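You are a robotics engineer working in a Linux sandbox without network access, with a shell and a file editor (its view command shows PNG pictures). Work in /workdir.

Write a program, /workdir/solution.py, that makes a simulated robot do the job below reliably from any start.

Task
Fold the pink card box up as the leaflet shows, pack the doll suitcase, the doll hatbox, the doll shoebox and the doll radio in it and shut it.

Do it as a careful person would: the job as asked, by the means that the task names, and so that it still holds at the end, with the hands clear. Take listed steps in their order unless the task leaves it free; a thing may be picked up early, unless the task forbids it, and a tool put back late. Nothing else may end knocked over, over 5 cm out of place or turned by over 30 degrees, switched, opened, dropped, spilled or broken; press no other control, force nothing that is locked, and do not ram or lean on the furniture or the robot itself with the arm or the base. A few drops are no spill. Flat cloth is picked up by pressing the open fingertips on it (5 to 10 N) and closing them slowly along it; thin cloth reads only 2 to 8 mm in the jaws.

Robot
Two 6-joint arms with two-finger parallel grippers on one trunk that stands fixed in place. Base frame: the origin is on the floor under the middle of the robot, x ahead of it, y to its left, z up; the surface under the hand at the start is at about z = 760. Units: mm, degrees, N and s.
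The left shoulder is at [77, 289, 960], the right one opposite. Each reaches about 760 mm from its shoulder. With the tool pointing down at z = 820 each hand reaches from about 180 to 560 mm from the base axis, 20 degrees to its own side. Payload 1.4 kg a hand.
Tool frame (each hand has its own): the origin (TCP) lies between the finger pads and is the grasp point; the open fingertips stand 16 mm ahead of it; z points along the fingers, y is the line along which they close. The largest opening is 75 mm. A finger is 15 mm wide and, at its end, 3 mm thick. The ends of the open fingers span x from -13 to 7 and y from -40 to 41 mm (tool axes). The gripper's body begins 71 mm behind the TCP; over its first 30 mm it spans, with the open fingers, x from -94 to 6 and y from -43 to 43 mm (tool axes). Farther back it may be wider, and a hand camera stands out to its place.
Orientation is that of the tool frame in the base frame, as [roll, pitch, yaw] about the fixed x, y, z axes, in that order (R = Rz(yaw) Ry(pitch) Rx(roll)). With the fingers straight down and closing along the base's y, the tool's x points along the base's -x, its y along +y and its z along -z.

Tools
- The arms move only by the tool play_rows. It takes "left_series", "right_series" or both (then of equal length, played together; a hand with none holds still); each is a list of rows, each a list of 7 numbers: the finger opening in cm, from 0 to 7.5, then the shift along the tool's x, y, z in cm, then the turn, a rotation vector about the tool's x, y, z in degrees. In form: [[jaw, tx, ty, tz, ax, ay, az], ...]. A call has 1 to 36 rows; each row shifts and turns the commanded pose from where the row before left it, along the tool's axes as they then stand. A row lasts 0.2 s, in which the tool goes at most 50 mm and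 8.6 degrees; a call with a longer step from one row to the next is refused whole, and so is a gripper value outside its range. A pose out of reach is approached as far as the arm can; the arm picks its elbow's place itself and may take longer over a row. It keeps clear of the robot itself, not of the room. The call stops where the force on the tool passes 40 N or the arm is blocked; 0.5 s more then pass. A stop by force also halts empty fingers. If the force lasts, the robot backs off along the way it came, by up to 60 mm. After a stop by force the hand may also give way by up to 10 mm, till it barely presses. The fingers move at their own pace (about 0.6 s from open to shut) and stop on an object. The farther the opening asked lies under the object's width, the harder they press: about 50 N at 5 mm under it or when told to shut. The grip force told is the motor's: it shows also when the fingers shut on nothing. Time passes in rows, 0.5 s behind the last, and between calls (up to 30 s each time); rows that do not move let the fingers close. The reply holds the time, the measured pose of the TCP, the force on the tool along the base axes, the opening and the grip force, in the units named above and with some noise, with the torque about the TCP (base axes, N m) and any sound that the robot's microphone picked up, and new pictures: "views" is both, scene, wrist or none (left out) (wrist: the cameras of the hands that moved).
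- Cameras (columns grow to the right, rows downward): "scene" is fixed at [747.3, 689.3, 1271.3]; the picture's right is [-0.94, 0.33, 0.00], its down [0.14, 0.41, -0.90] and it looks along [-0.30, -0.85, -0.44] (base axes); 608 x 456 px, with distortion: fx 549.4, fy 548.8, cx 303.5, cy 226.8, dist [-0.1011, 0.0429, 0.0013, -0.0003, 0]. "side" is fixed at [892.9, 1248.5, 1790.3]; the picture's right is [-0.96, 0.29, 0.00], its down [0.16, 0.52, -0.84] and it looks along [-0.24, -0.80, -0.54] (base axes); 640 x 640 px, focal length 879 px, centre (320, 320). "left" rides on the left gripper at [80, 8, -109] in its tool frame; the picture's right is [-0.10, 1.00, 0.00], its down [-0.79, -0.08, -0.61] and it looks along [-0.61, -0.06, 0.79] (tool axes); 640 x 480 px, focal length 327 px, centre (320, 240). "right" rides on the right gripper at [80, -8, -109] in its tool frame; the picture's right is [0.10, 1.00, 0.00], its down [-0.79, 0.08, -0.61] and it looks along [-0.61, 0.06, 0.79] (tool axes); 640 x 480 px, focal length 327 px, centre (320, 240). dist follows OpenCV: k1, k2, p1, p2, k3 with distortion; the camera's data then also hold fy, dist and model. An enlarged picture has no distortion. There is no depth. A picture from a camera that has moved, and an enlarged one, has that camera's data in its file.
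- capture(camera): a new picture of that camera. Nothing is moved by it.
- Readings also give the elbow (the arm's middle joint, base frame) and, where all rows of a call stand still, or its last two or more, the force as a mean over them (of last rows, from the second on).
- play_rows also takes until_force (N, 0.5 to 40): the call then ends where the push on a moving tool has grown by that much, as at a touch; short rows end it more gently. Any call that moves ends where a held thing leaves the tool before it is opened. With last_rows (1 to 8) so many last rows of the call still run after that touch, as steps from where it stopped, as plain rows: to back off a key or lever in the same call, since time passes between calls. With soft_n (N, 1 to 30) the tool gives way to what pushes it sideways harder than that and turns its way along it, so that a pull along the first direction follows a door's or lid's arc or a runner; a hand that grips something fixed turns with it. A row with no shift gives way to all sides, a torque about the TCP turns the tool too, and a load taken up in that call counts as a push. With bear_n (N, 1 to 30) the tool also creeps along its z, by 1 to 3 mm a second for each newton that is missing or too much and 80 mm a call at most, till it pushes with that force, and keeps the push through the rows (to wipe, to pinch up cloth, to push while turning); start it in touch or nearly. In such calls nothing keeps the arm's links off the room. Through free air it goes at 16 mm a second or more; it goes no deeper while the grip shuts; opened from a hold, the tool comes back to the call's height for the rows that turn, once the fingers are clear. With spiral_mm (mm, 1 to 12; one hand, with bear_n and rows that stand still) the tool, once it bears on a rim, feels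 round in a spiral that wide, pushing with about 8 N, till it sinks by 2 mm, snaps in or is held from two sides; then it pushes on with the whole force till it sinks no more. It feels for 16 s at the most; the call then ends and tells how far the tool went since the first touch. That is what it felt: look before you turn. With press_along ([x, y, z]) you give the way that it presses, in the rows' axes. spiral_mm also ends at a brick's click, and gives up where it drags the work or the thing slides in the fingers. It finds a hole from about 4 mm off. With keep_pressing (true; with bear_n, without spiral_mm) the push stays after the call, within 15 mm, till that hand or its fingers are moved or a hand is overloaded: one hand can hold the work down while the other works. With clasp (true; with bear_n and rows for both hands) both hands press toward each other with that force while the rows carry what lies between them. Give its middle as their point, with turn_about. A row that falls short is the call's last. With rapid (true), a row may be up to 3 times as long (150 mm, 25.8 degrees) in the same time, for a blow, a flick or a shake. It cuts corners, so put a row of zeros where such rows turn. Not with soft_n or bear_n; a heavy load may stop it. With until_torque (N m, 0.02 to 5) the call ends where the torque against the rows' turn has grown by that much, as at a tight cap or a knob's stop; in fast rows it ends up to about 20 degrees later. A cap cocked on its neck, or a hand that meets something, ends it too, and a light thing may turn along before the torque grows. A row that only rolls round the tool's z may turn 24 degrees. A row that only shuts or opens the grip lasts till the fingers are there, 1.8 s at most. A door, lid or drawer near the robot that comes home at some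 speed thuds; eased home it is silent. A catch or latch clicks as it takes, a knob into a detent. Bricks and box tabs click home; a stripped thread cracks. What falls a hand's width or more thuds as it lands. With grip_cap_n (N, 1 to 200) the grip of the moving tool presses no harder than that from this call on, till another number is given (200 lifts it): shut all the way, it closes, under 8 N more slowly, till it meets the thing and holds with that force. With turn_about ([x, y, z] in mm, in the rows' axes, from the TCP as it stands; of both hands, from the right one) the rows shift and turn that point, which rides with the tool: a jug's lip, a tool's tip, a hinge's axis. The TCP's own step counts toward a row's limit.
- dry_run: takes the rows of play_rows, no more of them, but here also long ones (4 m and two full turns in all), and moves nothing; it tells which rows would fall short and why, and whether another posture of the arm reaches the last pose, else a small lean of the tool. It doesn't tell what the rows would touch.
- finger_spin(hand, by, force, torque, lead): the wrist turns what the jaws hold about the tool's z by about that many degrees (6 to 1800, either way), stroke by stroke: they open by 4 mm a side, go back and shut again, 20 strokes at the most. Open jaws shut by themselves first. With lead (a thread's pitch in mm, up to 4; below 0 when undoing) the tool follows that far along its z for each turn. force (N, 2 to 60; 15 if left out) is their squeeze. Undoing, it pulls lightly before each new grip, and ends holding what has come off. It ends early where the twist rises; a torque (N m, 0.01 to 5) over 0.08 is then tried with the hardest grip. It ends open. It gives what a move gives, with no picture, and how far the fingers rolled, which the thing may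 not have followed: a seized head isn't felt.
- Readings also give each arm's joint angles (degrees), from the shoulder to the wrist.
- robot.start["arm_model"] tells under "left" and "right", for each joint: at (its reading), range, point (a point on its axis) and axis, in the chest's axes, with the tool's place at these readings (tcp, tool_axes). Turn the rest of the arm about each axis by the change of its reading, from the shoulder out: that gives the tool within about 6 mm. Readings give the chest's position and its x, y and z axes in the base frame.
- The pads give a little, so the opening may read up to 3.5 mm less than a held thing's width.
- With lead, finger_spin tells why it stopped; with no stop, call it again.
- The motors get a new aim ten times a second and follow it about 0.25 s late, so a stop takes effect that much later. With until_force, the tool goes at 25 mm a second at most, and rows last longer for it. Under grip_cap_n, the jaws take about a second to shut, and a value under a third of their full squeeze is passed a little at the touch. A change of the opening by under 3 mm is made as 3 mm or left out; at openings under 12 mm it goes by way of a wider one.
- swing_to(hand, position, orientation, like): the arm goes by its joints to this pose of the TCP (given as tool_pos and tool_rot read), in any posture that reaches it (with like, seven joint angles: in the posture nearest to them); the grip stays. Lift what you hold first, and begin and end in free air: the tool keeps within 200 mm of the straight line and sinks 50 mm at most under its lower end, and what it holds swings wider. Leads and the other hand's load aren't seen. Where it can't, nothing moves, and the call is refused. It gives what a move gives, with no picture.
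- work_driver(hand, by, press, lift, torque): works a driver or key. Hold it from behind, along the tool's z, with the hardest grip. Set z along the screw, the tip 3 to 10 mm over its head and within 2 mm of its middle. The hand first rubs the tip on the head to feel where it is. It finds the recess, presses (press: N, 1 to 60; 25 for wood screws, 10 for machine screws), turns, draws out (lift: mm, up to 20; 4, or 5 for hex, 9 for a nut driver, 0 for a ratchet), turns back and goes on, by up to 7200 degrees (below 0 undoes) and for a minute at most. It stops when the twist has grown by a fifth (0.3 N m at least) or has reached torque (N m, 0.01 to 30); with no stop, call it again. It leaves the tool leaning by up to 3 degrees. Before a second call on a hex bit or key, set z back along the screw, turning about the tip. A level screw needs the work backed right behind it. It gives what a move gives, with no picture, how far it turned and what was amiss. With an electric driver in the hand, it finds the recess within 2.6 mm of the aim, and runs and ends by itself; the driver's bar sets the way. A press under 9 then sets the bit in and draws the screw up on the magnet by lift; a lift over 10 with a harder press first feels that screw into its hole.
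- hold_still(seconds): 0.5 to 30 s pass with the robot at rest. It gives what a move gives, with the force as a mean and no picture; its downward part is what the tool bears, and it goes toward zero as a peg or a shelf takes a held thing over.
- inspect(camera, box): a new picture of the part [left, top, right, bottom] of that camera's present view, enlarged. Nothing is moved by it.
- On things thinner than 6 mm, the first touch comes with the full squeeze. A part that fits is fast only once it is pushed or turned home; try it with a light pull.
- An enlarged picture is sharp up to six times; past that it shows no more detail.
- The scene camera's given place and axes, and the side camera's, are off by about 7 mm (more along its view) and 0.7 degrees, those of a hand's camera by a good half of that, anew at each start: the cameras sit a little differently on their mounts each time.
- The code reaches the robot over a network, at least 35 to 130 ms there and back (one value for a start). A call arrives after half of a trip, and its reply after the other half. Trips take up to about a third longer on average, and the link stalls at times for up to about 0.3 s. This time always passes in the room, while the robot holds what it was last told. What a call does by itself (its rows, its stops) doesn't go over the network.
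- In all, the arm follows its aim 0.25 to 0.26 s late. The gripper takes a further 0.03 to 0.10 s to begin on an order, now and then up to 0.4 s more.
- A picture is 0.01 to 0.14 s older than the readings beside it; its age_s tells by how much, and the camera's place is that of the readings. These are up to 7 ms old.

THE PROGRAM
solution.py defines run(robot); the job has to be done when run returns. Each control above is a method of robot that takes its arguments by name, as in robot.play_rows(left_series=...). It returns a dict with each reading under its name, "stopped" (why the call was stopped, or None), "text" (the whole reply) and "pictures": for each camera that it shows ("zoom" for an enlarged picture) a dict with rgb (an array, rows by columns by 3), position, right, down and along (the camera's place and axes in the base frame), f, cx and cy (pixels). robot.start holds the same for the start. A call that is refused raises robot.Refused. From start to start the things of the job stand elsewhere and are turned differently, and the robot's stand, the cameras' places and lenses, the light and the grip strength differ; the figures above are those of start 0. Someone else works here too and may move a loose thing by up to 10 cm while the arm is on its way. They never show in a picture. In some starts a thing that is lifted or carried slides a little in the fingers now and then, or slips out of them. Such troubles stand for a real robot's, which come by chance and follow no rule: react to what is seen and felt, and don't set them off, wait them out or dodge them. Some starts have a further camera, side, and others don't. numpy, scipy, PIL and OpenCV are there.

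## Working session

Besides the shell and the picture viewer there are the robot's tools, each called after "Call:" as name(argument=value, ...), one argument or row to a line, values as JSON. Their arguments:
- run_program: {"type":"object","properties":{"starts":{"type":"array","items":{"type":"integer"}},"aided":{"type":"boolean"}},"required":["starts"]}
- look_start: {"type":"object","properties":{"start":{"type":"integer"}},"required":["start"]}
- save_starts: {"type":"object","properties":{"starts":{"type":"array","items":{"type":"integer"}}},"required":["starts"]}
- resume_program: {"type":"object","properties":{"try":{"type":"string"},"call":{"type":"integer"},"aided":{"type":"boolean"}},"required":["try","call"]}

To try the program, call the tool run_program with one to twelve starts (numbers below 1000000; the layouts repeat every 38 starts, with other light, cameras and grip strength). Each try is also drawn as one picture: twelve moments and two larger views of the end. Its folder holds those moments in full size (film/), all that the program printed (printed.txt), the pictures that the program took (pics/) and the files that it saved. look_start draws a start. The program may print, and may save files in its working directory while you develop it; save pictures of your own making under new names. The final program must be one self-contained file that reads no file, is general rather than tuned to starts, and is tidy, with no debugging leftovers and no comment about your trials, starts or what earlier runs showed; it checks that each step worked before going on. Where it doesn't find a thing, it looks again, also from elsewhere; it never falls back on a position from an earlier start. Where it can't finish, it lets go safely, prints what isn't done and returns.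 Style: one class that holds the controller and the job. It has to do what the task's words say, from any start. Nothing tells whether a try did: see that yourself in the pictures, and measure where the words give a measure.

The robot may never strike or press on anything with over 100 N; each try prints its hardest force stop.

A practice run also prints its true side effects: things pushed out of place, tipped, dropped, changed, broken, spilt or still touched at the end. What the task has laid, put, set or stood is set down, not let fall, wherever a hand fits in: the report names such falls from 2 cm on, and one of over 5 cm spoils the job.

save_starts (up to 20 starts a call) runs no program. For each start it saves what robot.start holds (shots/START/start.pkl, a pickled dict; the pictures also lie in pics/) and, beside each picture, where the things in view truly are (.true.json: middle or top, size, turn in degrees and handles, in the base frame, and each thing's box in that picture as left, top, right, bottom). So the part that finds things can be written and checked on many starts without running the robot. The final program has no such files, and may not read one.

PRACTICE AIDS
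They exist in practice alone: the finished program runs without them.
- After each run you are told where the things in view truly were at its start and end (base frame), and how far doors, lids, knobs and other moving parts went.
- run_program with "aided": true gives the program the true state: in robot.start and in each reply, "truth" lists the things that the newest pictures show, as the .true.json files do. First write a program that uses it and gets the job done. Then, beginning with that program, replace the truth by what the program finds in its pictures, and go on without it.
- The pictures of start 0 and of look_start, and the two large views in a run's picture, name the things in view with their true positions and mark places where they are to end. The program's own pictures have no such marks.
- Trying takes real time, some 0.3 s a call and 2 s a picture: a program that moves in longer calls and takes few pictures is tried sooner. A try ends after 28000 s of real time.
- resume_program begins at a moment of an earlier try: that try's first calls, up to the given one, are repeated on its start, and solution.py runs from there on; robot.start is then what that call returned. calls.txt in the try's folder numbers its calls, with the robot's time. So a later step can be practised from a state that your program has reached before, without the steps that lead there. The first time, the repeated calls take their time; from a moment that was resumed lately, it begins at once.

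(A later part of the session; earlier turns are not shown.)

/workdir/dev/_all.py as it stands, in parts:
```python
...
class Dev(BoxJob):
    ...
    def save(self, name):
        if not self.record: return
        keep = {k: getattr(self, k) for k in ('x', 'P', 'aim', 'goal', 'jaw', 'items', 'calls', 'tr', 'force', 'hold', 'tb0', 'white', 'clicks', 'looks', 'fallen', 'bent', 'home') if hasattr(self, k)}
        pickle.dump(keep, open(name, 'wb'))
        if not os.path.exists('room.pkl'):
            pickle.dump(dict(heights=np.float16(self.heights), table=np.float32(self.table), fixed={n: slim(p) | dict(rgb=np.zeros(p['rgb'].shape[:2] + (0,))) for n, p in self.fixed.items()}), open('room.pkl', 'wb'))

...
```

Call:
run_program(
  starts=[411,412,413,414,415,416,417,418,419,420,421],
  aided=false,
)

```text
start 411: the program ran to its end; ended at 1684 s after 1332 calls; force stops 0; side effects: none; picture: runs/094_start411/film.png
truly, at the start (base frame, mm): pink card box middle [358.0, -167.0, 761.0], turned -118.0 degrees; doll suitcase middle [623.0, 66.0, 773.0], turned 138.0 degrees; pink card box inside top [360.0, -167.0, 763.0], turned -118.0 degrees; doll hatbox middle [557.0, 130.0, 773.0], turned 134.0 degrees; doll shoebox middle [562.0, 7.0, 773.0], turned 127.0 degrees; doll radio middle [498.0, 73.0, 772.0], turned 140.0 degrees; pink card box front wall middle [273.0, -122.0, 761.0], turned to -0.0 degrees (shut 90.0, open 0.0); pink card box wall top middle [249.0, -110.0, 761.0], turned to -0.0 degrees (shut 90.0, open 0.0); pink card box inner wall middle [225.0, -97.0, 761.0], turned to 0.0 degrees (shut 90.0, open 0.0); pink card box right front ear middle [216.0, -228.0, 761.0], turned to -0.0 degrees (shut 90.0, open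 0.0); pink card box right side middle [302.0, -274.0, 761.0], turned to 0.0 degrees (shut 90.0, open 0.0); pink card box left front ear middle [328.0, -15.0, 761.0], turned to -0.0 degrees (shut 90.0, open 0.0); pink card box left side middle [414.0, -60.0, 761.0], turned to 0.0 degrees (shut 90.0, open 0.0); pink card box back wall middle [443.0, -211.0, 761.0], turned to -0.0 degrees (shut 90.0, open 0.0); pink card box right back ear middle [387.0, -317.0, 761.0], turned to 0.0 degrees (shut 90.0, open 0.0); pink card box left back ear middle [498.0, -104.0, 761.0], turned to 0.0 degrees (shut 90.0, open 0.0)
truly, at the end (base frame, mm): pink card box middle [364.0, -131.0, 761.0], turned -7.0 degrees; doll suitcase middle [310.0, -141.0, 772.0], turned -78.0 degrees; pink card box inside top [364.0, -130.0, 763.0], turned -7.0 degrees; doll hatbox middle [409.0, -159.0, 772.0], turned -130.0 degrees; doll shoebox middle [416.0, -106.0, 772.0], turned 165.0 degrees; doll radio middle [362.0, -119.0, 771.0], turned -76.0 degrees; red dress doll right leg middle [345.0, -474.0, 858.0], turned to 66.0 degrees (shut 0.0, open 90.0); red dress doll right arm middle [353.0, -504.0, 876.0], turned to 45.5 degrees (shut 0.0, open 170.0); red dress doll left leg middle [349.0, -474.0, 837.0], turned to 25.0 degrees (shut 0.0, open 90.0); red dress doll middle [355.0, -508.0, 858.0], turned -141.0 degrees; toy swing middle [353.0, -495.0, 865.0], turned -125.0 degrees; red dress doll head middle [359.0, -529.0, 870.0], turned to 0.3 degrees (shut 0.0, open 50.0); red dress doll left arm middle [339.0, -514.0, 849.0], turned to 44.2 degrees (shut 0.0, open 170.0); swing seat middle [351.0, -483.0, 829.0], turned to 5.1 degrees (shut 0.0, open 45.0); pink card box wall top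 middle [356.0, -199.0, 810.0], turned to 82.3 degrees (shut 90.0, open 0.0); pink card box left front ear middle [290.0, -191.0, 785.0], turned to 89.6 degrees (shut 90.0, open 0.0)
truly, parts that move: pink card box front wall turns from 90 (shut) to 0 (open) degrees: -0 at the start, -0 to 90.8 on the way, 89.5 at the end; pink card box wall top turns from 90 (shut) to 0 (open) degrees: -0 at the start, -0 to 97.8 on the way, 82.3 at the end; pink card box inner wall turns from 90 (shut) to 0 (open) degrees: 0 at the start, 0 to 109 on the way, 96.8 at the end; pink card box right front ear turns from 90 (shut) to 0 (open) degrees: -0 at the start, -78.9 to 172 on the way, 89.6 at the end; pink card box right side turns from 90 (shut) to 0 (open) degrees: 0 at the start, 0 to 161.2 on the way, 91.6 at the end; pink card box left front ear turns from 90 (shut) to 0 (open) degrees: -0 at the start, -78.9 to 172 on the way, 89.6 at the end; pink card box left side turns from 90 (shut) to 0 (open) degrees: 0 at the start, 0 to 161.7 on the way, 90.9 at the end; pink card box back wall turns from 90 (shut) to 0 (open) degrees: -0 at the start, -2.7 to 90.6 on the way, 87.4 at the end
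the box isn't as it was
the box isn't as it was
the box is folded, packed and shut

start 412: the program ran to its end; ended at 1545 s after 1146 calls; force stops 0; side effects: none; picture: runs/094_start412/film.png
truly, at the start (base frame, mm): pink card box middle [381.0, -39.0, 761.0], turned -135.0 degrees; doll suitcase middle [628.0, 265.0, 773.0], turned -140.0 degrees; pink card box inside top [383.0, -40.0, 763.0], turned -135.0 degrees; doll hatbox middle [556.0, 209.0, 773.0], turned -144.0 degrees; doll shoebox middle [678.0, 195.0, 773.0], turned -151.0 degrees; doll radio middle [603.0, 142.0, 772.0], turned -138.0 degrees; pink card box left front ear middle [397.0, 115.0, 761.0], turned to -0.0 degrees (shut 90.0, open 0.0); pink card box right side middle [296.0, -125.0, 761.0], turned to 0.0 degrees (shut 90.0, open 0.0); pink card box right front ear middle [227.0, -56.0, 761.0], turned to -0.0 degrees (shut 90.0, open 0.0); pink card box front wall middle [314.0, 28.0, 761.0], turned to -0.0 degrees (shut 90.0, open 0.0); pink card box inner wall middle [275.0, 67.0, 761.0], turned to -0.0 degrees (shut 90.0, open 0.0); pink card box wall top middle [294.0, 48.0, 761.0], turned to -0.0 degrees (shut 90.0, open 0.0); pink card box right back ear middle [364.0, -192.0, 761.0], turned to 0.0 degrees (shut 90.0, open 0.0); pink card box back wall middle [449.0, -107.0, 761.0], turned to -0.0 degrees (shut 90.0, open 0.0); pink card box left side middle [467.0, 47.0, 761.0], turned to 0.0 degrees (shut 90.0, open 0.0); pink card box right lid wing middle [438.0, -251.0, 761.0], turned to 0.0 degrees (shut 90.0, open 0.0)
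truly, at the end (base frame, mm): pink card box middle [373.0, 34.0, 761.0], turned -175.0 degrees; doll suitcase middle [331.0, 16.0, 772.0], turned 79.0 degrees; pink card box inside top [374.0, 32.0, 763.0], turned -175.0 degrees; doll hatbox middle [426.0, 59.0, 772.0], turned -167.0 degrees; doll shoebox middle [423.0, -6.0, 772.0], turned -157.0 degrees; doll radio middle [378.0, 41.0, 771.0], turned -58.0 degrees; red dress doll right arm middle [353.0, -433.0, 876.0], turned to 45.5 degrees (shut 0.0, open 170.0); red dress doll right leg middle [345.0, -404.0, 858.0], turned to 66.0 degrees (shut 0.0, open 90.0); red dress doll head middle [359.0, -458.0, 870.0], turned to 0.3 degrees (shut 0.0, open 50.0); red dress doll middle [355.0, -438.0, 858.0], turned -141.0 degrees; toy swing middle [353.0, -424.0, 865.0], turned -125.0 degrees; red dress doll left leg middle [349.0, -403.0, 837.0], turned to 25.0 degrees (shut 0.0, open 90.0); swing seat middle [351.0, -413.0, 829.0], turned to 5.1 degrees (shut 0.0, open 45.0); doll shoe middle [143.0, -466.0, 773.0], turned -135.0 degrees; big doll right leg middle [230.0, -518.0, 772.0], turned to 0.7 degrees (shut 0.0, open 90.0); pink card box wall top middle [368.0, 102.0, 810.0], turned to 80.7 degrees (shut 90.0, open 0.0)
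truly, parts that move: pink card box left front ear turns from 90 (shut) to 0 (open) degrees: -0 at the start, -78.9 to 172 on the way, 89.6 at the end; pink card box right side turns from 90 (shut) to 0 (open) degrees: 0 at the start, 0 to 161.7 on the way, 90.6 at the end; pink card box right front ear turns from 90 (shut) to 0 (open) degrees: -0 at the start, -78.9 to 172 on the way, 89.6 at the end; pink card box front wall turns from 90 (shut) to 0 (open) degrees: -0 at the start, -0 to 90.8 on the way, 89.5 at the end; pink card box inner wall turns from 90 (shut) to 0 (open) degrees: -0 at the start, -0 to 109.1 on the way, 98.4 at the end; pink card box wall top turns from 90 (shut) to 0 (open) degrees: -0 at the start, -0 to 98.3 on the way, 80.7 at the end; pink card box right back ear turns from 90 (shut) to 0 (open) degrees: 0 at the start, -78.9 to 172 on the way, 89.8 at the end; pink card box back wall turns from 90 (shut) to 0 (open) degrees: -0 at the start, -1.8 to 90.7 on the way, 87.5 at the end
the box is folded, packed and shut

start 413: the program ran to its end; ended at 1518 s after 1184 calls; force stops 0; side effects: tie was pushed out of place; picture: runs/094_start413/film.png
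truly, at the start (base frame, mm): pink card box middle [340.0, -101.0, 761.0], turned -162.0 degrees; doll suitcase middle [494.0, 196.0, 773.0], turned -100.0 degrees; pink card box inside top [341.0, -102.0, 763.0], turned -162.0 degrees; doll hatbox middle [475.0, 107.0, 773.0], turned -104.0 degrees; doll shoebox middle [577.0, 175.0, 773.0], turned -111.0 degrees; doll radio middle [554.0, 86.0, 772.0], turned -98.0 degrees; pink card box front wall middle [311.0, -10.0, 761.0], turned to -0.0 degrees (shut 90.0, open 0.0); pink card box right front ear middle [196.0, -45.0, 761.0], turned to -0.0 degrees (shut 90.0, open 0.0); pink card box right side middle [226.0, -138.0, 761.0], turned to 0.0 degrees (shut 90.0, open 0.0); pink card box wall top middle [303.0, 16.0, 761.0], turned to -0.0 degrees (shut 90.0, open 0.0); pink card box inner wall middle [294.0, 42.0, 761.0], turned to 0.0 degrees (shut 90.0, open 0.0); pink card box right back ear middle [255.0, -228.0, 761.0], turned to 0.0 degrees (shut 90.0, open 0.0); pink card box back wall middle [370.0, -192.0, 761.0], turned to -0.0 degrees (shut 90.0, open 0.0); pink card box left front ear middle [425.0, 29.0, 761.0], turned to -0.0 degrees (shut 90.0, open 0.0); pink card box left side middle [455.0, -64.0, 761.0], turned to 0.0 degrees (shut 90.0, open 0.0); pink card box left back ear middle [484.0, -155.0, 761.0], turned to 0.0 degrees (shut 90.0, open 0.0)
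truly, at the end (base frame, mm): pink card box middle [334.0, -56.0, 761.0], turned -173.0 degrees; doll suitcase middle [367.0, -38.0, 772.0], turned -163.0 degrees; pink card box inside top [334.0, -58.0, 763.0], turned -173.0 degrees; doll hatbox middle [283.0, -41.0, 772.0], turned -99.0 degrees; doll shoebox middle [295.0, -88.0, 772.0], turned 166.0 degrees; doll radio middle [378.0, -83.0, 771.0], turned -164.0 degrees; red dress doll right leg middle [274.0, -474.0, 858.0], turned to 66.0 degrees (shut 0.0, open 90.0); red dress doll middle [284.0, -508.0, 858.0], turned -141.0 degrees; red dress doll left leg middle [278.0, -474.0, 837.0], turned to 25.0 degrees (shut 0.0, open 90.0); red dress doll head middle [288.0, -529.0, 870.0], turned to 0.3 degrees (shut 0.0, open 50.0); toy swing middle [282.0, -495.0, 865.0], turned -125.0 degrees; swing seat middle [280.0, -483.0, 829.0], turned to 5.1 degrees (shut 0.0, open 45.0); pink card box right back ear middle [274.0, -132.0, 785.0], turned to 89.8 degrees (shut 90.0, open 0.0); pink card box back wall middle [342.0, -128.0, 786.0], turned to 87.5 degrees (shut 90.0, open 0.0); pink card box lid middle [335.0, -63.0, 807.0], turned to 94.6 degrees (shut 90.0, open 0.0); pink card box left back ear middle [411.0, -116.0, 785.0], turned to 89.7 degrees (shut 90.0, open 0.0)
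truly, parts that move: pink card box front wall turns from 90 (shut) to 0 (open) degrees: -0 at the start, -0 to 91 on the way, 89.5 at the end; pink card box right front ear turns from 90 (shut) to 0 (open) degrees: -0 at the start, -66.7 to 172 on the way, 89.6 at the end; pink card box right side turns from 90 (shut) to 0 (open) degrees: 0 at the start, 0 to 157.2 on the way, 91.6 at the end; pink card box wall top turns from 90 (shut) to 0 (open) degrees: -0 at the start, -0 to 98.2 on the way, 80.3 at the end; pink card box inner wall turns from 90 (shut) to 0 (open) degrees: 0 at the start, 0 to 110.1 on the way, 98.8 at the end; pink card box right back ear turns from 90 (shut) to 0 (open) degrees: 0 at the start, -56.9 to 172 on the way, 89.8 at the end; pink card box back wall turns from 90 (shut) to 0 (open) degrees: -0 at the start, -1.3 to 90.6 on the way, 87.5 at the end; pink card box left front ear turns from 90 (shut) to 0 (open) degrees: -0 at the start, -78.9 to 172 on the way, 89.6 at the end
the suitcase has moved
the box is folded, packed and shut

start 414: the program ran to its end; ended at 1540 s after 1210 calls; force stops 1, the hardest at 40 N; side effects: none; picture: runs/094_start414/film.png
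truly, at the start (base frame, mm): pink card box middle [370.0, -38.0, 761.0], turned -139.0 degrees; doll suitcase middle [594.0, 218.0, 773.0], turned -151.0 degrees; pink card box inside top [371.0, -39.0, 763.0], turned -139.0 degrees; doll hatbox middle [512.0, 175.0, 773.0], turned -155.0 degrees; doll shoebox middle [631.0, 140.0, 773.0], turned -162.0 degrees; doll radio middle [547.0, 101.0, 772.0], turned -149.0 degrees; pink card box right side middle [279.0, -118.0, 761.0], turned to 0.0 degrees (shut 90.0, open 0.0); pink card box right front ear middle [215.0, -45.0, 761.0], turned to -0.0 degrees (shut 90.0, open 0.0); pink card box front wall middle [306.0, 34.0, 761.0], turned to -0.0 degrees (shut 90.0, open 0.0); pink card box wall top middle [288.0, 54.0, 761.0], turned to -0.0 degrees (shut 90.0, open 0.0); pink card box right back ear middle [342.0, -189.0, 761.0], turned to 0.0 degrees (shut 90.0, open 0.0); pink card box inner wall middle [270.0, 75.0, 761.0], turned to -0.0 degrees (shut 90.0, open 0.0); pink card box back wall middle [433.0, -110.0, 761.0], turned to -0.0 degrees (shut 90.0, open 0.0); pink card box left side middle [460.0, 42.0, 761.0], turned to 0.0 degrees (shut 90.0, open 0.0); pink card box right lid wing middle [412.0, -253.0, 761.0], turned to 0.0 degrees (shut 90.0, open 0.0); pink card box left front ear middle [396.0, 115.0, 761.0], turned to -0.0 degrees (shut 90.0, open 0.0)
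truly, at the end (base frame, mm): pink card box middle [362.0, 35.0, 761.0], turned -148.0 degrees; doll suitcase middle [321.0, -1.0, 772.0], turned 110.0 degrees; pink card box inside top [363.0, 33.0, 763.0], turned -148.0 degrees; doll hatbox middle [390.0, 79.0, 772.0], turned 36.0 degrees; doll shoebox middle [428.0, 38.0, 772.0], turned -127.0 degrees; doll radio middle [372.0, 14.0, 771.0], turned 106.0 degrees; red dress doll right arm middle [353.0, -433.0, 876.0], turned to 45.5 degrees (shut 0.0, open 170.0); red dress doll right leg middle [345.0, -404.0, 858.0], turned to 66.0 degrees (shut 0.0, open 90.0); red dress doll head middle [359.0, -458.0, 870.0], turned to 0.3 degrees (shut 0.0, open 50.0); red dress doll middle [355.0, -438.0, 858.0], turned -141.0 degrees; red dress doll left arm middle [339.0, -444.0, 849.0], turned to 44.2 degrees (shut 0.0, open 170.0); toy swing middle [353.0, -424.0, 865.0], turned -125.0 degrees; red dress doll left leg middle [349.0, -403.0, 837.0], turned to 25.0 degrees (shut 0.0, open 90.0); swing seat middle [351.0, -413.0, 829.0], turned to 5.1 degrees (shut 0.0, open 45.0); pink card box wall top middle [326.0, 93.0, 810.0], turned to 81.6 degrees (shut 90.0, open 0.0); big doll right leg middle [230.0, -518.0, 772.0], turned to 0.7 degrees (shut 0.0, open 90.0)
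truly, parts that move: pink card box right side turns from 90 (shut) to 0 (open) degrees: 0 at the start, 0 to 161.6 on the way, 91.6 at the end; pink card box right front ear turns from 90 (shut) to 0 (open) degrees: -0 at the start, -78.9 to 172 on the way, 89.6 at the end; pink card box front wall turns from 90 (shut) to 0 (open) degrees: -0 at the start, -0.1 to 90.8 on the way, 89.5 at the end; pink card box wall top turns from 90 (shut) to 0 (open) degrees: -0 at the start, -0 to 97.3 on the way, 81.6 at the end; pink card box right back ear turns from 90 (shut) to 0 (open) degrees: 0 at the start, -76.8 to 172 on the way, 89.9 at the end; pink card box inner wall turns from 90 (shut) to 0 (open) degrees: -0 at the start, -0 to 110 on the way, 97.4 at the end; pink card box back wall turns from 90 (shut) to 0 (open) degrees: -0 at the start, -2.7 to 90.7 on the way, 87.5 at the end; pink card box left side turns from 90 (shut) to 0 (open) degrees: 0 at the start, 0 to 161.5 on the way, 91.2 at the end
the right arm was stopped: stopped in row 2 (left hand): the force on the tool passed its limit at 40 N (the readings are from after the stop); the commanded pose is now the measured one
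the box is folded, packed and shut

start 415: the program ran to its end; ended at 1521 s after 1199 calls; force stops 0; side effects: none; picture: runs/094_start415/film.png
truly, at the start (base frame, mm): pink card box middle [376.0, -203.0, 761.0], turned -151.0 degrees; doll suitcase middle [615.0, 62.0, 773.0], turned -179.0 degrees; pink card box inside top [377.0, -205.0, 763.0], turned -151.0 degrees; doll hatbox middle [523.0, 62.0, 773.0], turned 177.0 degrees; doll shoebox middle [611.0, -24.0, 773.0], turned 170.0 degrees; doll radio middle [519.0, -20.0, 772.0], turned -177.0 degrees; pink card box front wall middle [330.0, -119.0, 761.0], turned to -0.0 degrees (shut 90.0, open 0.0); pink card box wall top middle [316.0, -95.0, 761.0], turned to -0.0 degrees (shut 90.0, open 0.0); pink card box inner wall middle [303.0, -72.0, 761.0], turned to 0.0 degrees (shut 90.0, open 0.0); pink card box right front ear middle [223.0, -176.0, 761.0], turned to -0.0 degrees (shut 90.0, open 0.0); pink card box right side middle [270.0, -261.0, 761.0], turned to 0.0 degrees (shut 90.0, open 0.0); pink card box left front ear middle [434.0, -60.0, 761.0], turned to -0.0 degrees (shut 90.0, open 0.0); pink card box left side middle [482.0, -145.0, 761.0], turned to 0.0 degrees (shut 90.0, open 0.0); pink card box back wall middle [422.0, -287.0, 761.0], turned to -0.0 degrees (shut 90.0, open 0.0); pink card box right back ear middle [316.0, -345.0, 761.0], turned to 0.0 degrees (shut 90.0, open 0.0); pink card box left back ear middle [527.0, -229.0, 761.0], turned to 0.0 degrees (shut 90.0, open 0.0)
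truly, at the end (base frame, mm): pink card box middle [346.0, -163.0, 761.0], turned -172.0 degrees; doll suitcase middle [293.0, -150.0, 772.0], turned 93.0 degrees; pink card box inside top [346.0, -165.0, 763.0], turned -172.0 degrees; doll hatbox middle [390.0, -132.0, 772.0], turned 153.0 degrees; doll shoebox middle [394.0, -189.0, 772.0], turned 23.0 degrees; doll radio middle [312.0, -208.0, 771.0], turned -175.0 degrees; pink card box right back ear middle [287.0, -240.0, 785.0], turned to 89.9 degrees (shut 90.0, open 0.0); red dress doll right leg middle [310.0, -580.0, 858.0], turned to 66.0 degrees (shut 0.0, open 90.0); pink card box back wall middle [356.0, -235.0, 786.0], turned to 87.5 degrees (shut 90.0, open 0.0); pink card box lid middle [347.0, -170.0, 808.0], turned to 94.0 degrees (shut 90.0, open 0.0); red dress doll right arm middle [317.0, -610.0, 876.0], turned to 45.5 degrees (shut 0.0, open 170.0); pink card box right lid wing middle [257.0, -180.0, 790.0], turned to 95.2 degrees (shut 90.0, open 0.0); red dress doll left leg middle [314.0, -580.0, 837.0], turned to 25.0 degrees (shut 0.0, open 90.0); pink card box right side middle [251.0, -176.0, 786.0], turned to 91.6 degrees (shut 90.0, open 0.0); toy swing middle [318.0, -601.0, 865.0], turned -125.0 degrees; pink card box left back ear middle [424.0, -221.0, 785.0], turned to 89.9 degrees (shut 90.0, open 0.0)
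truly, parts that move: pink card box front wall turns from 90 (shut) to 0 (open) degrees: -0 at the start, -0 to 90.8 on the way, 89.5 at the end; pink card box wall top turns from 90 (shut) to 0 (open) degrees: -0 at the start, -0 to 97.3 on the way, 80.4 at the end; pink card box inner wall turns from 90 (shut) to 0 (open) degrees: 0 at the start, 0 to 111.5 on the way, 98.6 at the end; pink card box right front ear turns from 90 (shut) to 0 (open) degrees: -0 at the start, -78.9 to 172 on the way, 89.6 at the end; pink card box right side turns from 90 (shut) to 0 (open) degrees: 0 at the start, 0 to 161.7 on the way, 91.6 at the end; pink card box left front ear turns from 90 (shut) to 0 (open) degrees: -0 at the start, -78.9 to 172 on the way, 89.6 at the end; pink card box left side turns from 90 (shut) to 0 (open) degrees: 0 at the start, 0 to 161.4 on the way, 91.1 at the end; pink card box back wall turns from 90 (shut) to 0 (open) degrees: -0 at the start, -1.8 to 90.6 on the way, 87.5 at the end
the hatbox has moved
the box is folded, packed and shut

start 416: the program ran to its end; ended at 1869 s after 1335 calls; force stops 0; side effects: none; picture: runs/094_start416/film.png
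truly, at the start (base frame, mm): pink card box middle [443.0, -229.0, 761.0], turned -67.0 degrees; doll suitcase middle [432.0, 169.0, 773.0], turned 168.0 degrees; pink card box inside top [444.0, -228.0, 763.0], turned -67.0 degrees; doll hatbox middle [343.0, 190.0, 773.0], turned 164.0 degrees; doll shoebox middle [410.0, 86.0, 773.0], turned 157.0 degrees; doll radio middle [321.0, 111.0, 772.0], turned 170.0 degrees; pink card box left front ear middle [306.0, -156.0, 761.0], turned to -0.0 degrees (shut 90.0, open 0.0); small white tray middle [376.0, 138.0, 765.0], turned 164.0 degrees; pink card box left side middle [396.0, -118.0, 761.0], turned to 0.0 degrees (shut 90.0, open 0.0); pink card box front wall middle [354.0, -266.0, 761.0], turned to -0.0 degrees (shut 90.0, open 0.0); pink card box wall top middle [329.0, -277.0, 761.0], turned to -0.0 degrees (shut 90.0, open 0.0); pink card box inner wall middle [304.0, -287.0, 761.0], turned to 0.0 degrees (shut 90.0, open 0.0); pink card box left back ear middle [483.0, -81.0, 761.0], turned to 0.0 degrees (shut 90.0, open 0.0); pink card box back wall middle [531.0, -192.0, 761.0], turned to -0.0 degrees (shut 90.0, open 0.0); pink card box right front ear middle [400.0, -378.0, 761.0], turned to -0.0 degrees (shut 90.0, open 0.0); doll bed middle [590.0, 170.0, 791.0], turned -90.0 degrees
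truly, at the end (base frame, mm): pink card box middle [385.0, -190.0, 761.0], turned -179.0 degrees; doll suitcase middle [437.0, -196.0, 772.0], turned 106.0 degrees; pink card box inside top [386.0, -192.0, 763.0], turned -179.0 degrees; doll hatbox middle [335.0, -180.0, 772.0], turned 178.0 degrees; doll shoebox middle [333.0, -239.0, 772.0], turned -174.0 degrees; doll radio middle [382.0, -209.0, 771.0], turned -73.0 degrees; pink card box right back ear middle [318.0, -260.0, 786.0], turned to 89.8 degrees (shut 90.0, open 0.0); pink card box lid middle [386.0, -197.0, 808.0], turned to 93.7 degrees (shut 90.0, open 0.0); pink card box back wall middle [387.0, -263.0, 786.0], turned to 87.5 degrees (shut 90.0, open 0.0); pink card box right lid wing middle [296.0, -197.0, 790.0], turned to 96.2 degrees (shut 90.0, open 0.0); pink card box right side middle [289.0, -193.0, 786.0], turned to 89.8 degrees (shut 90.0, open 0.0); pink card box left back ear middle [456.0, -257.0, 785.0], turned to 90.1 degrees (shut 90.0, open 0.0); pink card box wall top middle [384.0, -122.0, 810.0], turned to 79.8 degrees (shut 90.0, open 0.0); pink card box right front ear middle [316.0, -123.0, 786.0], turned to 89.6 degrees (shut 90.0, open 0.0); pink card box lid flap middle [384.0, -130.0, 787.0], turned to 86.1 degrees (shut 90.0, open 0.0); pink card box inner wall middle [384.0, -125.0, 787.0], turned to 99.2 degrees (shut 90.0, open 0.0)
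truly, parts that move: pink card box left front ear turns from 90 (shut) to 0 (open) degrees: -0 at the start, -67.5 to 172 on the way, 89.6 at the end; pink card box left side turns from 90 (shut) to 0 (open) degrees: 0 at the start, 0 to 157.5 on the way, 91.2 at the end; pink card box front wall turns from 90 (shut) to 0 (open) degrees: -0 at the start, -0 to 90.8 on the way, 89.5 at the end; pink card box wall top turns from 90 (shut) to 0 (open) degrees: -0 at the start, -0 to 98.2 on the way, 79.8 at the end; pink card box inner wall turns from 90 (shut) to 0 (open) degrees: 0 at the start, 0 to 110.4 on the way, 99.2 at the end; pink card box left back ear turns from 90 (shut) to 0 (open) degrees: 0 at the start, -59.4 to 172 on the way, 90.1 at the end; pink card box back wall turns from 90 (shut) to 0 (open) degrees: -0 at the start, -2.1 to 90.6 on the way, 87.5 at the end; pink card box right front ear turns from 90 (shut) to 0 (open) degrees: -0 at the start, -78.9 to 172 on the way, 89.6 at the end
the box is folded, packed and shut

start 417: the program ran to its end; ended at 1704 s after 1396 calls; force stops 0; side effects: none; picture: runs/094_start417/film.png
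truly, at the start (base frame, mm): pink card box middle [338.0, -160.0, 761.0], turned -134.0 degrees; doll suitcase middle [472.0, 157.0, 773.0], turned -112.0 degrees; pink card box inside top [339.0, -161.0, 763.0], turned -134.0 degrees; doll hatbox middle [436.0, 72.0, 773.0], turned -116.0 degrees; doll shoebox middle [550.0, 120.0, 773.0], turned -123.0 degrees; doll radio middle [510.0, 37.0, 772.0], turned -110.0 degrees; pink card box front wall middle [269.0, -93.0, 761.0], turned to -0.0 degrees (shut 90.0, open 0.0); pink card box right side middle [253.0, -246.0, 761.0], turned to 0.0 degrees (shut 90.0, open 0.0); pink card box wall top middle [250.0, -74.0, 761.0], turned to -0.0 degrees (shut 90.0, open 0.0); pink card box right front ear middle [184.0, -178.0, 761.0], turned to -0.0 degrees (shut 90.0, open 0.0); pink card box inner wall middle [230.0, -55.0, 761.0], turned to 0.0 degrees (shut 90.0, open 0.0); pink card box back wall middle [406.0, -227.0, 761.0], turned to -0.0 degrees (shut 90.0, open 0.0); pink card box right back ear middle [321.0, -313.0, 761.0], turned to 0.0 degrees (shut 90.0, open 0.0); pink card box left side middle [422.0, -74.0, 761.0], turned to 0.0 degrees (shut 90.0, open 0.0); pink card box left front ear middle [352.0, -6.0, 761.0], turned to -0.0 degrees (shut 90.0, open 0.0); pink card box left back ear middle [490.0, -140.0, 761.0], turned to 0.0 degrees (shut 90.0, open 0.0)
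truly, at the end (base frame, mm): pink card box middle [392.0, -64.0, 761.0], turned 154.0 degrees; doll suitcase middle [437.0, -66.0, 772.0], turned 159.0 degrees; pink card box inside top [391.0, -66.0, 763.0], turned 154.0 degrees; doll hatbox middle [351.0, -21.0, 772.0], turned -128.0 degrees; doll shoebox middle [337.0, -72.0, 772.0], turned 143.0 degrees; doll radio middle [419.0, -119.0, 771.0], turned 160.0 degrees; red dress doll right leg middle [274.0, -474.0, 858.0], turned to 66.0 degrees (shut 0.0, open 90.0); red dress doll middle [284.0, -508.0, 858.0], turned -141.0 degrees; red dress doll left leg middle [278.0, -474.0, 837.0], turned to 25.0 degrees (shut 0.0, open 90.0); red dress doll head middle [288.0, -529.0, 870.0], turned to 0.3 degrees (shut 0.0, open 50.0); toy swing middle [282.0, -495.0, 865.0], turned -125.0 degrees; swing seat middle [280.0, -483.0, 829.0], turned to 5.1 degrees (shut 0.0, open 45.0); pink card box back wall middle [360.0, -129.0, 786.0], turned to 87.5 degrees (shut 90.0, open 0.0); pink card box left back ear middle [424.0, -156.0, 785.0], turned to 90.0 degrees (shut 90.0, open 0.0); pink card box right back ear middle [300.0, -95.0, 785.0], turned to 90.0 degrees (shut 90.0, open 0.0); pink card box lid middle [388.0, -70.0, 807.0], turned to 94.6 degrees (shut 90.0, open 0.0)
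truly, parts that move: pink card box front wall turns from 90 (shut) to 0 (open) degrees: -0 at the start, -0 to 90.9 on the way, 89.4 at the end; pink card box right side turns from 90 (shut) to 0 (open) degrees: 0 at the start, 0 to 161.7 on the way, 91.6 at the end; pink card box wall top turns from 90 (shut) to 0 (open) degrees: -0 at the start, -0 to 97.9 on the way, 86.1 at the end; pink card box right front ear turns from 90 (shut) to 0 (open) degrees: -0 at the start, -78.9 to 172 on the way, 89.6 at the end; pink card box inner wall turns from 90 (shut) to 0 (open) degrees: 0 at the start, 0 to 110.4 on the way, 93 at the end; pink card box back wall turns from 90 (shut) to 0 (open) degrees: -0 at the start, -1.1 to 90.7 on the way, 87.5 at the end; pink card box right back ear turns from 90 (shut) to 0 (open) degrees: 0 at the start, -78.9 to 172 on the way, 90 at the end; pink card box left side turns from 90 (shut) to 0 (open) degrees: 0 at the start, 0 to 161.2 on the way, 91.1 at the end
the box is folded, packed and shut

start 418: the program ran to its end; ended at 1576 s after 1230 calls; force stops 0; side effects: none; picture: runs/094_start418/film.png
truly, at the start (base frame, mm): pink card box middle [411.0, -192.0, 762.0], turned -137.0 degrees; doll suitcase middle [576.0, 14.0, 773.0], turned 33.0 degrees; pink card box inside top [412.0, -194.0, 763.0], turned -137.0 degrees; doll hatbox middle [655.0, 62.0, 773.0], turned 29.0 degrees; doll shoebox middle [535.0, 89.0, 773.0], turned 22.0 degrees; doll radio middle [615.0, 134.0, 772.0], turned 35.0 degrees; pink card box right side middle [323.0, -275.0, 762.0], turned to 0.0 degrees (shut 90.0, open 0.0); pink card box right front ear middle [256.0, -203.0, 762.0], turned to 0.0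 degrees (shut 90.0, open 0.0); pink card box front wall middle [345.0, -122.0, 761.0], turned to -0.0 degrees (shut 90.0, open 0.0); pink card box wall top middle [327.0, -102.0, 761.0], turned to 0.0 degrees (shut 90.0, open 0.0); pink card box inner wall middle [308.0, -83.0, 761.0], turned to 0.0 degrees (shut 90.0, open 0.0); pink card box right back ear middle [388.0, -344.0, 762.0], turned to 0.0 degrees (shut 90.0, open 0.0); pink card box back wall middle [476.0, -262.0, 761.0], turned to -0.0 degrees (shut 90.0, open 0.0); pink card box left side middle [499.0, -110.0, 761.0], turned to 0.0 degrees (shut 90.0, open 0.0); pink card box left front ear middle [432.0, -39.0, 761.0], turned to -0.0 degrees (shut 90.0, open 0.0); pink card box left back ear middle [564.0, -180.0, 762.0], turned to 1.9 degrees (shut 90.0, open 0.0)
truly, at the end (base frame, mm): pink card box middle [390.0, -135.0, 761.0], turned -167.0 degrees; doll suitcase middle [356.0, -169.0, 772.0], turned -10.0 degrees; pink card box inside top [390.0, -136.0, 763.0], turned -167.0 degrees; doll hatbox middle [444.0, -143.0, 772.0], turned 6.0 degrees; doll shoebox middle [425.0, -95.0, 772.0], turned 21.0 degrees; doll radio middle [353.0, -117.0, 771.0], turned 15.0 degrees; red dress doll right leg middle [345.0, -545.0, 858.0], turned to 66.0 degrees (shut 0.0, open 90.0); red dress doll right arm middle [353.0, -574.0, 876.0], turned to 45.5 degrees (shut 0.0, open 170.0); red dress doll left leg middle [349.0, -544.0, 837.0], turned to 25.0 degrees (shut 0.0, open 90.0); red dress doll middle [355.0, -579.0, 858.0], turned -141.0 degrees; toy swing middle [353.0, -565.0, 865.0], turned -125.0 degrees; pink card box right back ear middle [338.0, -216.0, 785.0], turned to 90.1 degrees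 (shut 90.0, open 0.0); red dress doll head middle [359.0, -599.0, 870.0], turned to 0.3 degrees (shut 0.0, open 50.0); swing seat middle [351.0, -554.0, 829.0], turned to 5.1 degrees (shut 0.0, open 45.0); pink card box right lid wing middle [303.0, -159.0, 790.0], turned to 95.2 degrees (shut 90.0, open 0.0); pink card box back wall middle [406.0, -205.0, 786.0], turned to 87.5 degrees (shut 90.0, open 0.0)
truly, parts that move: pink card box right side turns from 90 (shut) to 0 (open) degrees: 0 at the start, 0 to 161.8 on the way, 91.6 at the end; pink card box right front ear turns from 90 (shut) to 0 (open) degrees: 0 at the start, -78.9 to 172 on the way, 89.6 at the end; pink card box front wall turns from 90 (shut) to 0 (open) degrees: -0 at the start, -0 to 90.8 on the way, 89.5 at the end; pink card box wall top turns from 90 (shut) to 0 (open) degrees: 0 at the start, 0 to 97.5 on the way, 81.5 at the end; pink card box inner wall turns from 90 (shut) to 0 (open) degrees: 0 at the start, 0 to 110.6 on the way, 97.6 at the end; pink card box right back ear turns from 90 (shut) to 0 (open) degrees: 0 at the start, -78.9 to 172 on the way, 90.1 at the end; pink card box back wall turns from 90 (shut) to 0 (open) degrees: -0 at the start, -1.1 to 90.6 on the way, 87.5 at the end; pink card box left side turns from 90 (shut) to 0 (open) degrees: 0 at the start, 0 to 161.3 on the way, 91.4 at the end
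the left arm was stopped: stopped in row 11 (left hand): the held thing left the tool; the commanded pose is now the measured one
the box is folded, packed and shut

start 419: the program ran to its end; ended at 1637 s after 1345 calls; force stops 0; side effects: none; picture: runs/094_start419/film.png
truly, at the start (base frame, mm): pink card box middle [334.0, -171.0, 761.0], turned -148.0 degrees; doll suitcase middle [623.0, 39.0, 773.0], turned 140.0 degrees; pink card box inside top [335.0, -172.0, 763.0], turned -148.0 degrees; doll hatbox middle [555.0, 101.0, 773.0], turned 136.0 degrees; doll shoebox middle [563.0, -22.0, 773.0], turned 129.0 degrees; doll radio middle [497.0, 42.0, 772.0], turned 142.0 degrees; pink card box right side middle [231.0, -234.0, 761.0], turned to 0.0 degrees (shut 90.0, open 0.0); pink card box front wall middle [283.0, -89.0, 761.0], turned to -0.0 degrees (shut 90.0, open 0.0); pink card box right front ear middle [180.0, -151.0, 761.0], turned to -0.0 degrees (shut 90.0, open 0.0); pink card box wall top middle [269.0, -66.0, 761.0], turned to -0.0 degrees (shut 90.0, open 0.0); pink card box back wall middle [384.0, -252.0, 761.0], turned to -0.0 degrees (shut 90.0, open 0.0); pink card box inner wall middle [255.0, -43.0, 761.0], turned to -0.0 degrees (shut 90.0, open 0.0); pink card box right back ear middle [281.0, -315.0, 761.0], turned to 0.0 degrees (shut 90.0, open 0.0); pink card box left side middle [436.0, -107.0, 761.0], turned to 0.0 degrees (shut 90.0, open 0.0); pink card box left front ear middle [385.0, -24.0, 761.0], turned to -0.0 degrees (shut 90.0, open 0.0); pink card box left back ear middle [486.0, -188.0, 761.0], turned to 0.0 degrees (shut 90.0, open 0.0)
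truly, at the end (base frame, mm): pink card box middle [368.0, -109.0, 761.0], turned 162.0 degrees; doll suitcase middle [414.0, -105.0, 772.0], turned 92.0 degrees; pink card box inside top [368.0, -110.0, 763.0], turned 162.0 degrees; doll hatbox middle [312.0, -116.0, 772.0], turned -28.0 degrees; doll shoebox middle [331.0, -71.0, 772.0], turned 176.0 degrees; doll radio middle [402.0, -158.0, 771.0], turned 156.0 degrees; red dress doll right leg middle [274.0, -545.0, 858.0], turned to 66.0 degrees (shut 0.0, open 90.0); red dress doll left leg middle [278.0, -544.0, 837.0], turned to 25.0 degrees (shut 0.0, open 90.0); red dress doll middle [284.0, -579.0, 858.0], turned -141.0 degrees; toy swing middle [282.0, -565.0, 865.0], turned -125.0 degrees; red dress doll head middle [288.0, -599.0, 870.0], turned to 0.3 degrees (shut 0.0, open 50.0); swing seat middle [280.0, -554.0, 829.0], turned to 5.1 degrees (shut 0.0, open 45.0); pink card box back wall middle [346.0, -178.0, 786.0], turned to 87.6 degrees (shut 90.0, open 0.0); pink card box right back ear middle [281.0, -152.0, 785.0], turned to 89.9 degrees (shut 90.0, open 0.0); pink card box left back ear middle [412.0, -195.0, 785.0], turned to 89.7 degrees (shut 90.0, open 0.0); pink card box lid middle [366.0, -116.0, 807.0], turned to 94.9 degrees (shut 90.0, open 0.0)
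truly, parts that move: pink card box right side turns from 90 (shut) to 0 (open) degrees: 0 at the start, 0 to 161.4 on the way, 91.6 at the end; pink card box front wall turns from 90 (shut) to 0 (open) degrees: -0 at the start, -0 to 90.8 on the way, 89.4 at the end; pink card box right front ear turns from 90 (shut) to 0 (open) degrees: -0 at the start, -78.9 to 172 on the way, 89.6 at the end; pink card box wall top turns from 90 (shut) to 0 (open) degrees: -0 at the start, -0 to 97.2 on the way, 83 at the end; pink card box back wall turns from 90 (shut) to 0 (open) degrees: -0 at the start, -1.5 to 90.6 on the way, 87.6 at the end; pink card box inner wall turns from 90 (shut) to 0 (open) degrees: -0 at the start, -0 to 109.1 on the way, 96.1 at the end; pink card box right back ear turns from 90 (shut) to 0 (open) degrees: 0 at the start, -77 to 172 on the way, 89.9 at the end; pink card box left side turns from 90 (shut) to 0 (open) degrees: 0 at the start, 0 to 161.2 on the way, 91.4 at the end
the box is folded, packed and shut

start 420: the program ran to its end; ended at 2600 s after 2100 calls; force stops 0; side effects: none; picture: runs/094_start420/film.png
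truly, at the start (base frame, mm): pink card box middle [350.0, -290.0, 761.0], turned -108.0 degrees; doll suitcase middle [606.0, -34.0, 773.0], turned 121.0 degrees; pink card box inside top [352.0, -290.0, 763.0], turned -108.0 degrees; doll hatbox middle [562.0, 46.0, 773.0], turned 117.0 degrees; doll shoebox middle [530.0, -73.0, 773.0], turned 110.0 degrees; doll radio middle [488.0, 10.0, 772.0], turned 123.0 degrees; pink card box front wall middle [259.0, -261.0, 761.0], turned to -0.0 degrees (shut 90.0, open 0.0); pink card box left side middle [387.0, -175.0, 761.0], turned to 0.0 degrees (shut 90.0, open 0.0); pink card box left front ear middle [294.0, -145.0, 761.0], turned to -0.0 degrees (shut 90.0, open 0.0); pink card box wall top middle [233.0, -252.0, 761.0], turned to -0.0 degrees (shut 90.0, open 0.0); pink card box inner wall middle [207.0, -244.0, 761.0], turned to 0.0 degrees (shut 90.0, open 0.0); pink card box back wall middle [442.0, -319.0, 761.0], turned to -0.0 degrees (shut 90.0, open 0.0); pink card box left back ear middle [477.0, -204.0, 761.0], turned to 0.0 degrees (shut 90.0, open 0.0); pink card box right side middle [314.0, -405.0, 761.0], turned to 0.0 degrees (shut 90.0, open 0.0); pink card box right front ear middle [221.0, -375.0, 761.0], turned to -0.0 degrees (shut 90.0, open 0.0); pink card box right back ear middle [405.0, -433.0, 761.0], turned to 0.0 degrees (shut 90.0, open 0.0)
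truly, at the end (base frame, mm): pink card box middle [392.0, -213.0, 761.0], turned 150.0 degrees; doll suitcase middle [365.0, -184.0, 772.0], turned 179.0 degrees; pink card box inside top [391.0, -214.0, 763.0], turned 150.0 degrees; doll hatbox middle [443.0, -219.0, 772.0], turned 110.0 degrees; doll shoebox middle [426.0, -273.0, 772.0], turned 146.0 degrees; doll radio middle [363.0, -230.0, 771.0], turned 165.0 degrees; pink card box back wall middle [356.0, -276.0, 786.0], turned to 87.5 degrees (shut 90.0, open 0.0); pink card box lid middle [389.0, -219.0, 808.0], turned to 94.1 degrees (shut 90.0, open 0.0); pink card box right back ear middle [298.0, -237.0, 785.0], turned to 89.9 degrees (shut 90.0, open 0.0); red dress doll right leg middle [310.0, -580.0, 858.0], turned to 66.0 degrees (shut 0.0, open 90.0); pink card box left back ear middle [418.0, -306.0, 785.0], turned to 90.1 degrees (shut 90.0, open 0.0); red dress doll right arm middle [317.0, -610.0, 876.0], turned to 45.5 degrees (shut 0.0, open 170.0); pink card box right lid wing middle [312.0, -171.0, 789.0], turned to 94.3 degrees (shut 90.0, open 0.0); red dress doll left leg middle [314.0, -580.0, 837.0], turned to 25.0 degrees (shut 0.0, open 90.0); pink card box right side middle [309.0, -165.0, 786.0], turned to 91.0 degrees (shut 90.0, open 0.0); red dress doll middle [320.0, -614.0, 858.0], turned -141.0 degrees
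truly, parts that move: pink card box front wall turns from 90 (shut) to 0 (open) degrees: -0 at the start, -0 to 90.8 on the way, 89.5 at the end; pink card box left side turns from 90 (shut) to 0 (open) degrees: 0 at the start, 0 to 161.6 on the way, 91.3 at the end; pink card box left front ear turns from 90 (shut) to 0 (open) degrees: -0 at the start, -78.9 to 172 on the way, 89.6 at the end; pink card box wall top turns from 90 (shut) to 0 (open) degrees: -0 at the start, -1.3 to 96.5 on the way, 78.3 at the end; pink card box inner wall turns from 90 (shut) to 0 (open) degrees: 0 at the start, 0 to 110.9 on the way, 100.7 at the end; pink card box back wall turns from 90 (shut) to 0 (open) degrees: -0 at the start, -2.3 to 90.6 on the way, 87.5 at the end; pink card box left back ear turns from 90 (shut) to 0 (open) degrees: 0 at the start, -78.9 to 172 on the way, 90.1 at the end; pink card box right side turns from 90 (shut) to 0 (open) degrees: 0 at the start, 0 to 161.5 on the way, 91 at the end
the right arm was stopped: stopped in row 2 (left hand): the held thing left the tool; the commanded pose is now the measured one
the box isn't as it was
the front wall didn't come up
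the box isn't as it was
the front wall didn't come up
the front wall didn't come up
the box isn't as it was
the box has slipped in the fingers
the radio has moved
the box is folded, packed and shut

start 421: the program ran to its end; ended at 1816 s after 1426 calls; force stops 0; side effects: none; picture: runs/094_start421/film.png
truly, at the start (base frame, mm): pink card box middle [504.0, -202.0, 761.0], turned -94.0 degrees; doll suitcase middle [458.0, 75.0, 773.0], turned 60.0 degrees; pink card box inside top [506.0, -202.0, 763.0], turned -94.0 degrees; doll hatbox middle [506.0, 153.0, 773.0], turned 56.0 degrees; doll shoebox middle [387.0, 123.0, 773.0], turned 49.0 degrees; doll radio middle [438.0, 199.0, 772.0], turned 62.0 degrees; pink card box inner wall middle [355.0, -191.0, 761.0], turned to 0.0 degrees (shut 90.0, open 0.0); pink card box wall top middle [381.0, -193.0, 761.0], turned to -0.0 degrees (shut 90.0, open 0.0); pink card box front wall middle [409.0, -195.0, 761.0], turned to -0.0 degrees (shut 90.0, open 0.0); pink card box left front ear middle [416.0, -74.0, 761.0], turned to -0.0 degrees (shut 90.0, open 0.0); pink card box right front ear middle [398.0, -315.0, 761.0], turned to -0.0 degrees (shut 90.0, open 0.0); pink card box left side middle [513.0, -82.0, 761.0], turned to 0.0 degrees (shut 90.0, open 0.0); pink card box right side middle [495.0, -322.0, 761.0], turned to 0.0 degrees (shut 90.0, open 0.0); pink card box back wall middle [600.0, -209.0, 761.0], turned to -0.0 degrees (shut 90.0, open 0.0); pink card box left back ear middle [608.0, -89.0, 761.0], turned to 0.0 degrees (shut 90.0, open 0.0); small white tray middle [447.0, 138.0, 765.0], turned 56.0 degrees
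truly, at the end (base frame, mm): pink card box middle [433.0, -133.0, 761.0], turned -155.0 degrees; doll suitcase middle [390.0, -140.0, 772.0], turned -37.0 degrees; pink card box inside top [434.0, -135.0, 763.0], turned -155.0 degrees; doll hatbox middle [485.0, -140.0, 772.0], turned -65.0 degrees; doll shoebox middle [461.0, -95.0, 772.0], turned 33.0 degrees; doll radio middle [483.0, -144.0, 790.0], turned 43.0 degrees; pink card box right back ear middle [400.0, -224.0, 785.0], turned to 89.9 degrees (shut 90.0, open 0.0); pink card box right lid wing middle [353.0, -176.0, 790.0], turned to 95.5 degrees (shut 90.0, open 0.0); pink card box right side middle [346.0, -174.0, 786.0], turned to 91.6 degrees (shut 90.0, open 0.0); pink card box lid middle [436.0, -140.0, 808.0], turned to 93.9 degrees (shut 90.0, open 0.0); pink card box back wall middle [464.0, -199.0, 786.0], turned to 87.5 degrees (shut 90.0, open 0.0); pink card box right front ear middle [344.0, -99.0, 785.0], turned to 89.6 degrees (shut 90.0, open 0.0); pink card box wall top middle [404.0, -71.0, 810.0], turned to 80.0 degrees (shut 90.0, open 0.0); pink card box lid flap middle [408.0, -79.0, 787.0], turned to 85.8 degrees (shut 90.0, open 0.0); pink card box inner wall middle [406.0, -75.0, 787.0], turned to 99.0 degrees (shut 90.0, open 0.0); pink card box front wall middle [403.0, -68.0, 786.0], turned to 89.5 degrees (shut 90.0, open 0.0)
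truly, parts that move: pink card box inner wall turns from 90 (shut) to 0 (open) degrees: 0 at the start, 0 to 110.1 on the way, 99 at the end; pink card box wall top turns from 90 (shut) to 0 (open) degrees: -0 at the start, -0 to 97.5 on the way, 80 at the end; pink card box front wall turns from 90 (shut) to 0 (open) degrees: -0 at the start, -0 to 90.8 on the way, 89.5 at the end; pink card box left front ear turns from 90 (shut) to 0 (open) degrees: -0 at the start, -78.9 to 172 on the way, 89.6 at the end; pink card box right front ear turns from 90 (shut) to 0 (open) degrees: -0 at the start, -78.9 to 172 on the way, 89.6 at the end; pink card box left side turns from 90 (shut) to 0 (open) degrees: 0 at the start, 0 to 161.7 on the way, 91.2 at the end; pink card box right side turns from 90 (shut) to 0 (open) degrees: 0 at the start, 0 to 161.5 on the way, 91.6 at the end; pink card box back wall turns from 90 (shut) to 0 (open) degrees: -0 at the start, -3.2 to 90.6 on the way, 87.5 at the end
the box is folded, packed and shut
```

```bash
cd /workdir; cmp solution.py dev/final_094.py && echo same; python - <<'EOF'
from PIL import Image, ImageDraw
import glob
W=Image.new('RGB',(1600,900))
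for k,s in enumerate(range(411,422)):
    f=sorted(glob.glob(f'runs/094_start{s}/film/*.png'))[-1]
    im=Image.open(f).convert('RGB').resize((400,300)); ImageDraw.Draw(im).text((5,5),str(s),fill=(255,255,0)); W.paste(im,(400*(k%4),300*(k//4)))
W.save('m1.png')
EOF
sed -n '/def find_wires/,/def map_room/p' src/b_core.py; ls dev/*wire* dev/*tie* 2>/dev/null
```

```text
same
    def find_wires(self, pictures):
        """The cells of the ground where many of some enlarged pictures show a thin bright line on an even ground."""
        count = np.zeros((*GROUND.shape[:2], 2))
        for view in map(self.view, pictures):
            light, free = np.log(cv2.GaussianBlur(view.image.mean(2), (0, 0), .7) + 25), view.free & (grown(view.card, 4) == 0)
            ridges, ground = cv2.GaussianBlur(light - grown(light, -3, 3), (0, 0), 1), grown(light, -3, 6, -3)
            lines = free & (ridges > .02 + 1.5 * np.median(ridges)) & (grown(ground, 6) - grown(ground, -6) < .11)
            count += lookup(view, np.dstack([free, free * grown(lines, 7)]), GROUND + 4 * Z)
        return (count[..., 1] > .35 * count[..., 0] + 1) & (GROUND[..., 0] > BEAM[1, 0])

    def map_room(self, pictures, wires):
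dev/tie.py
```

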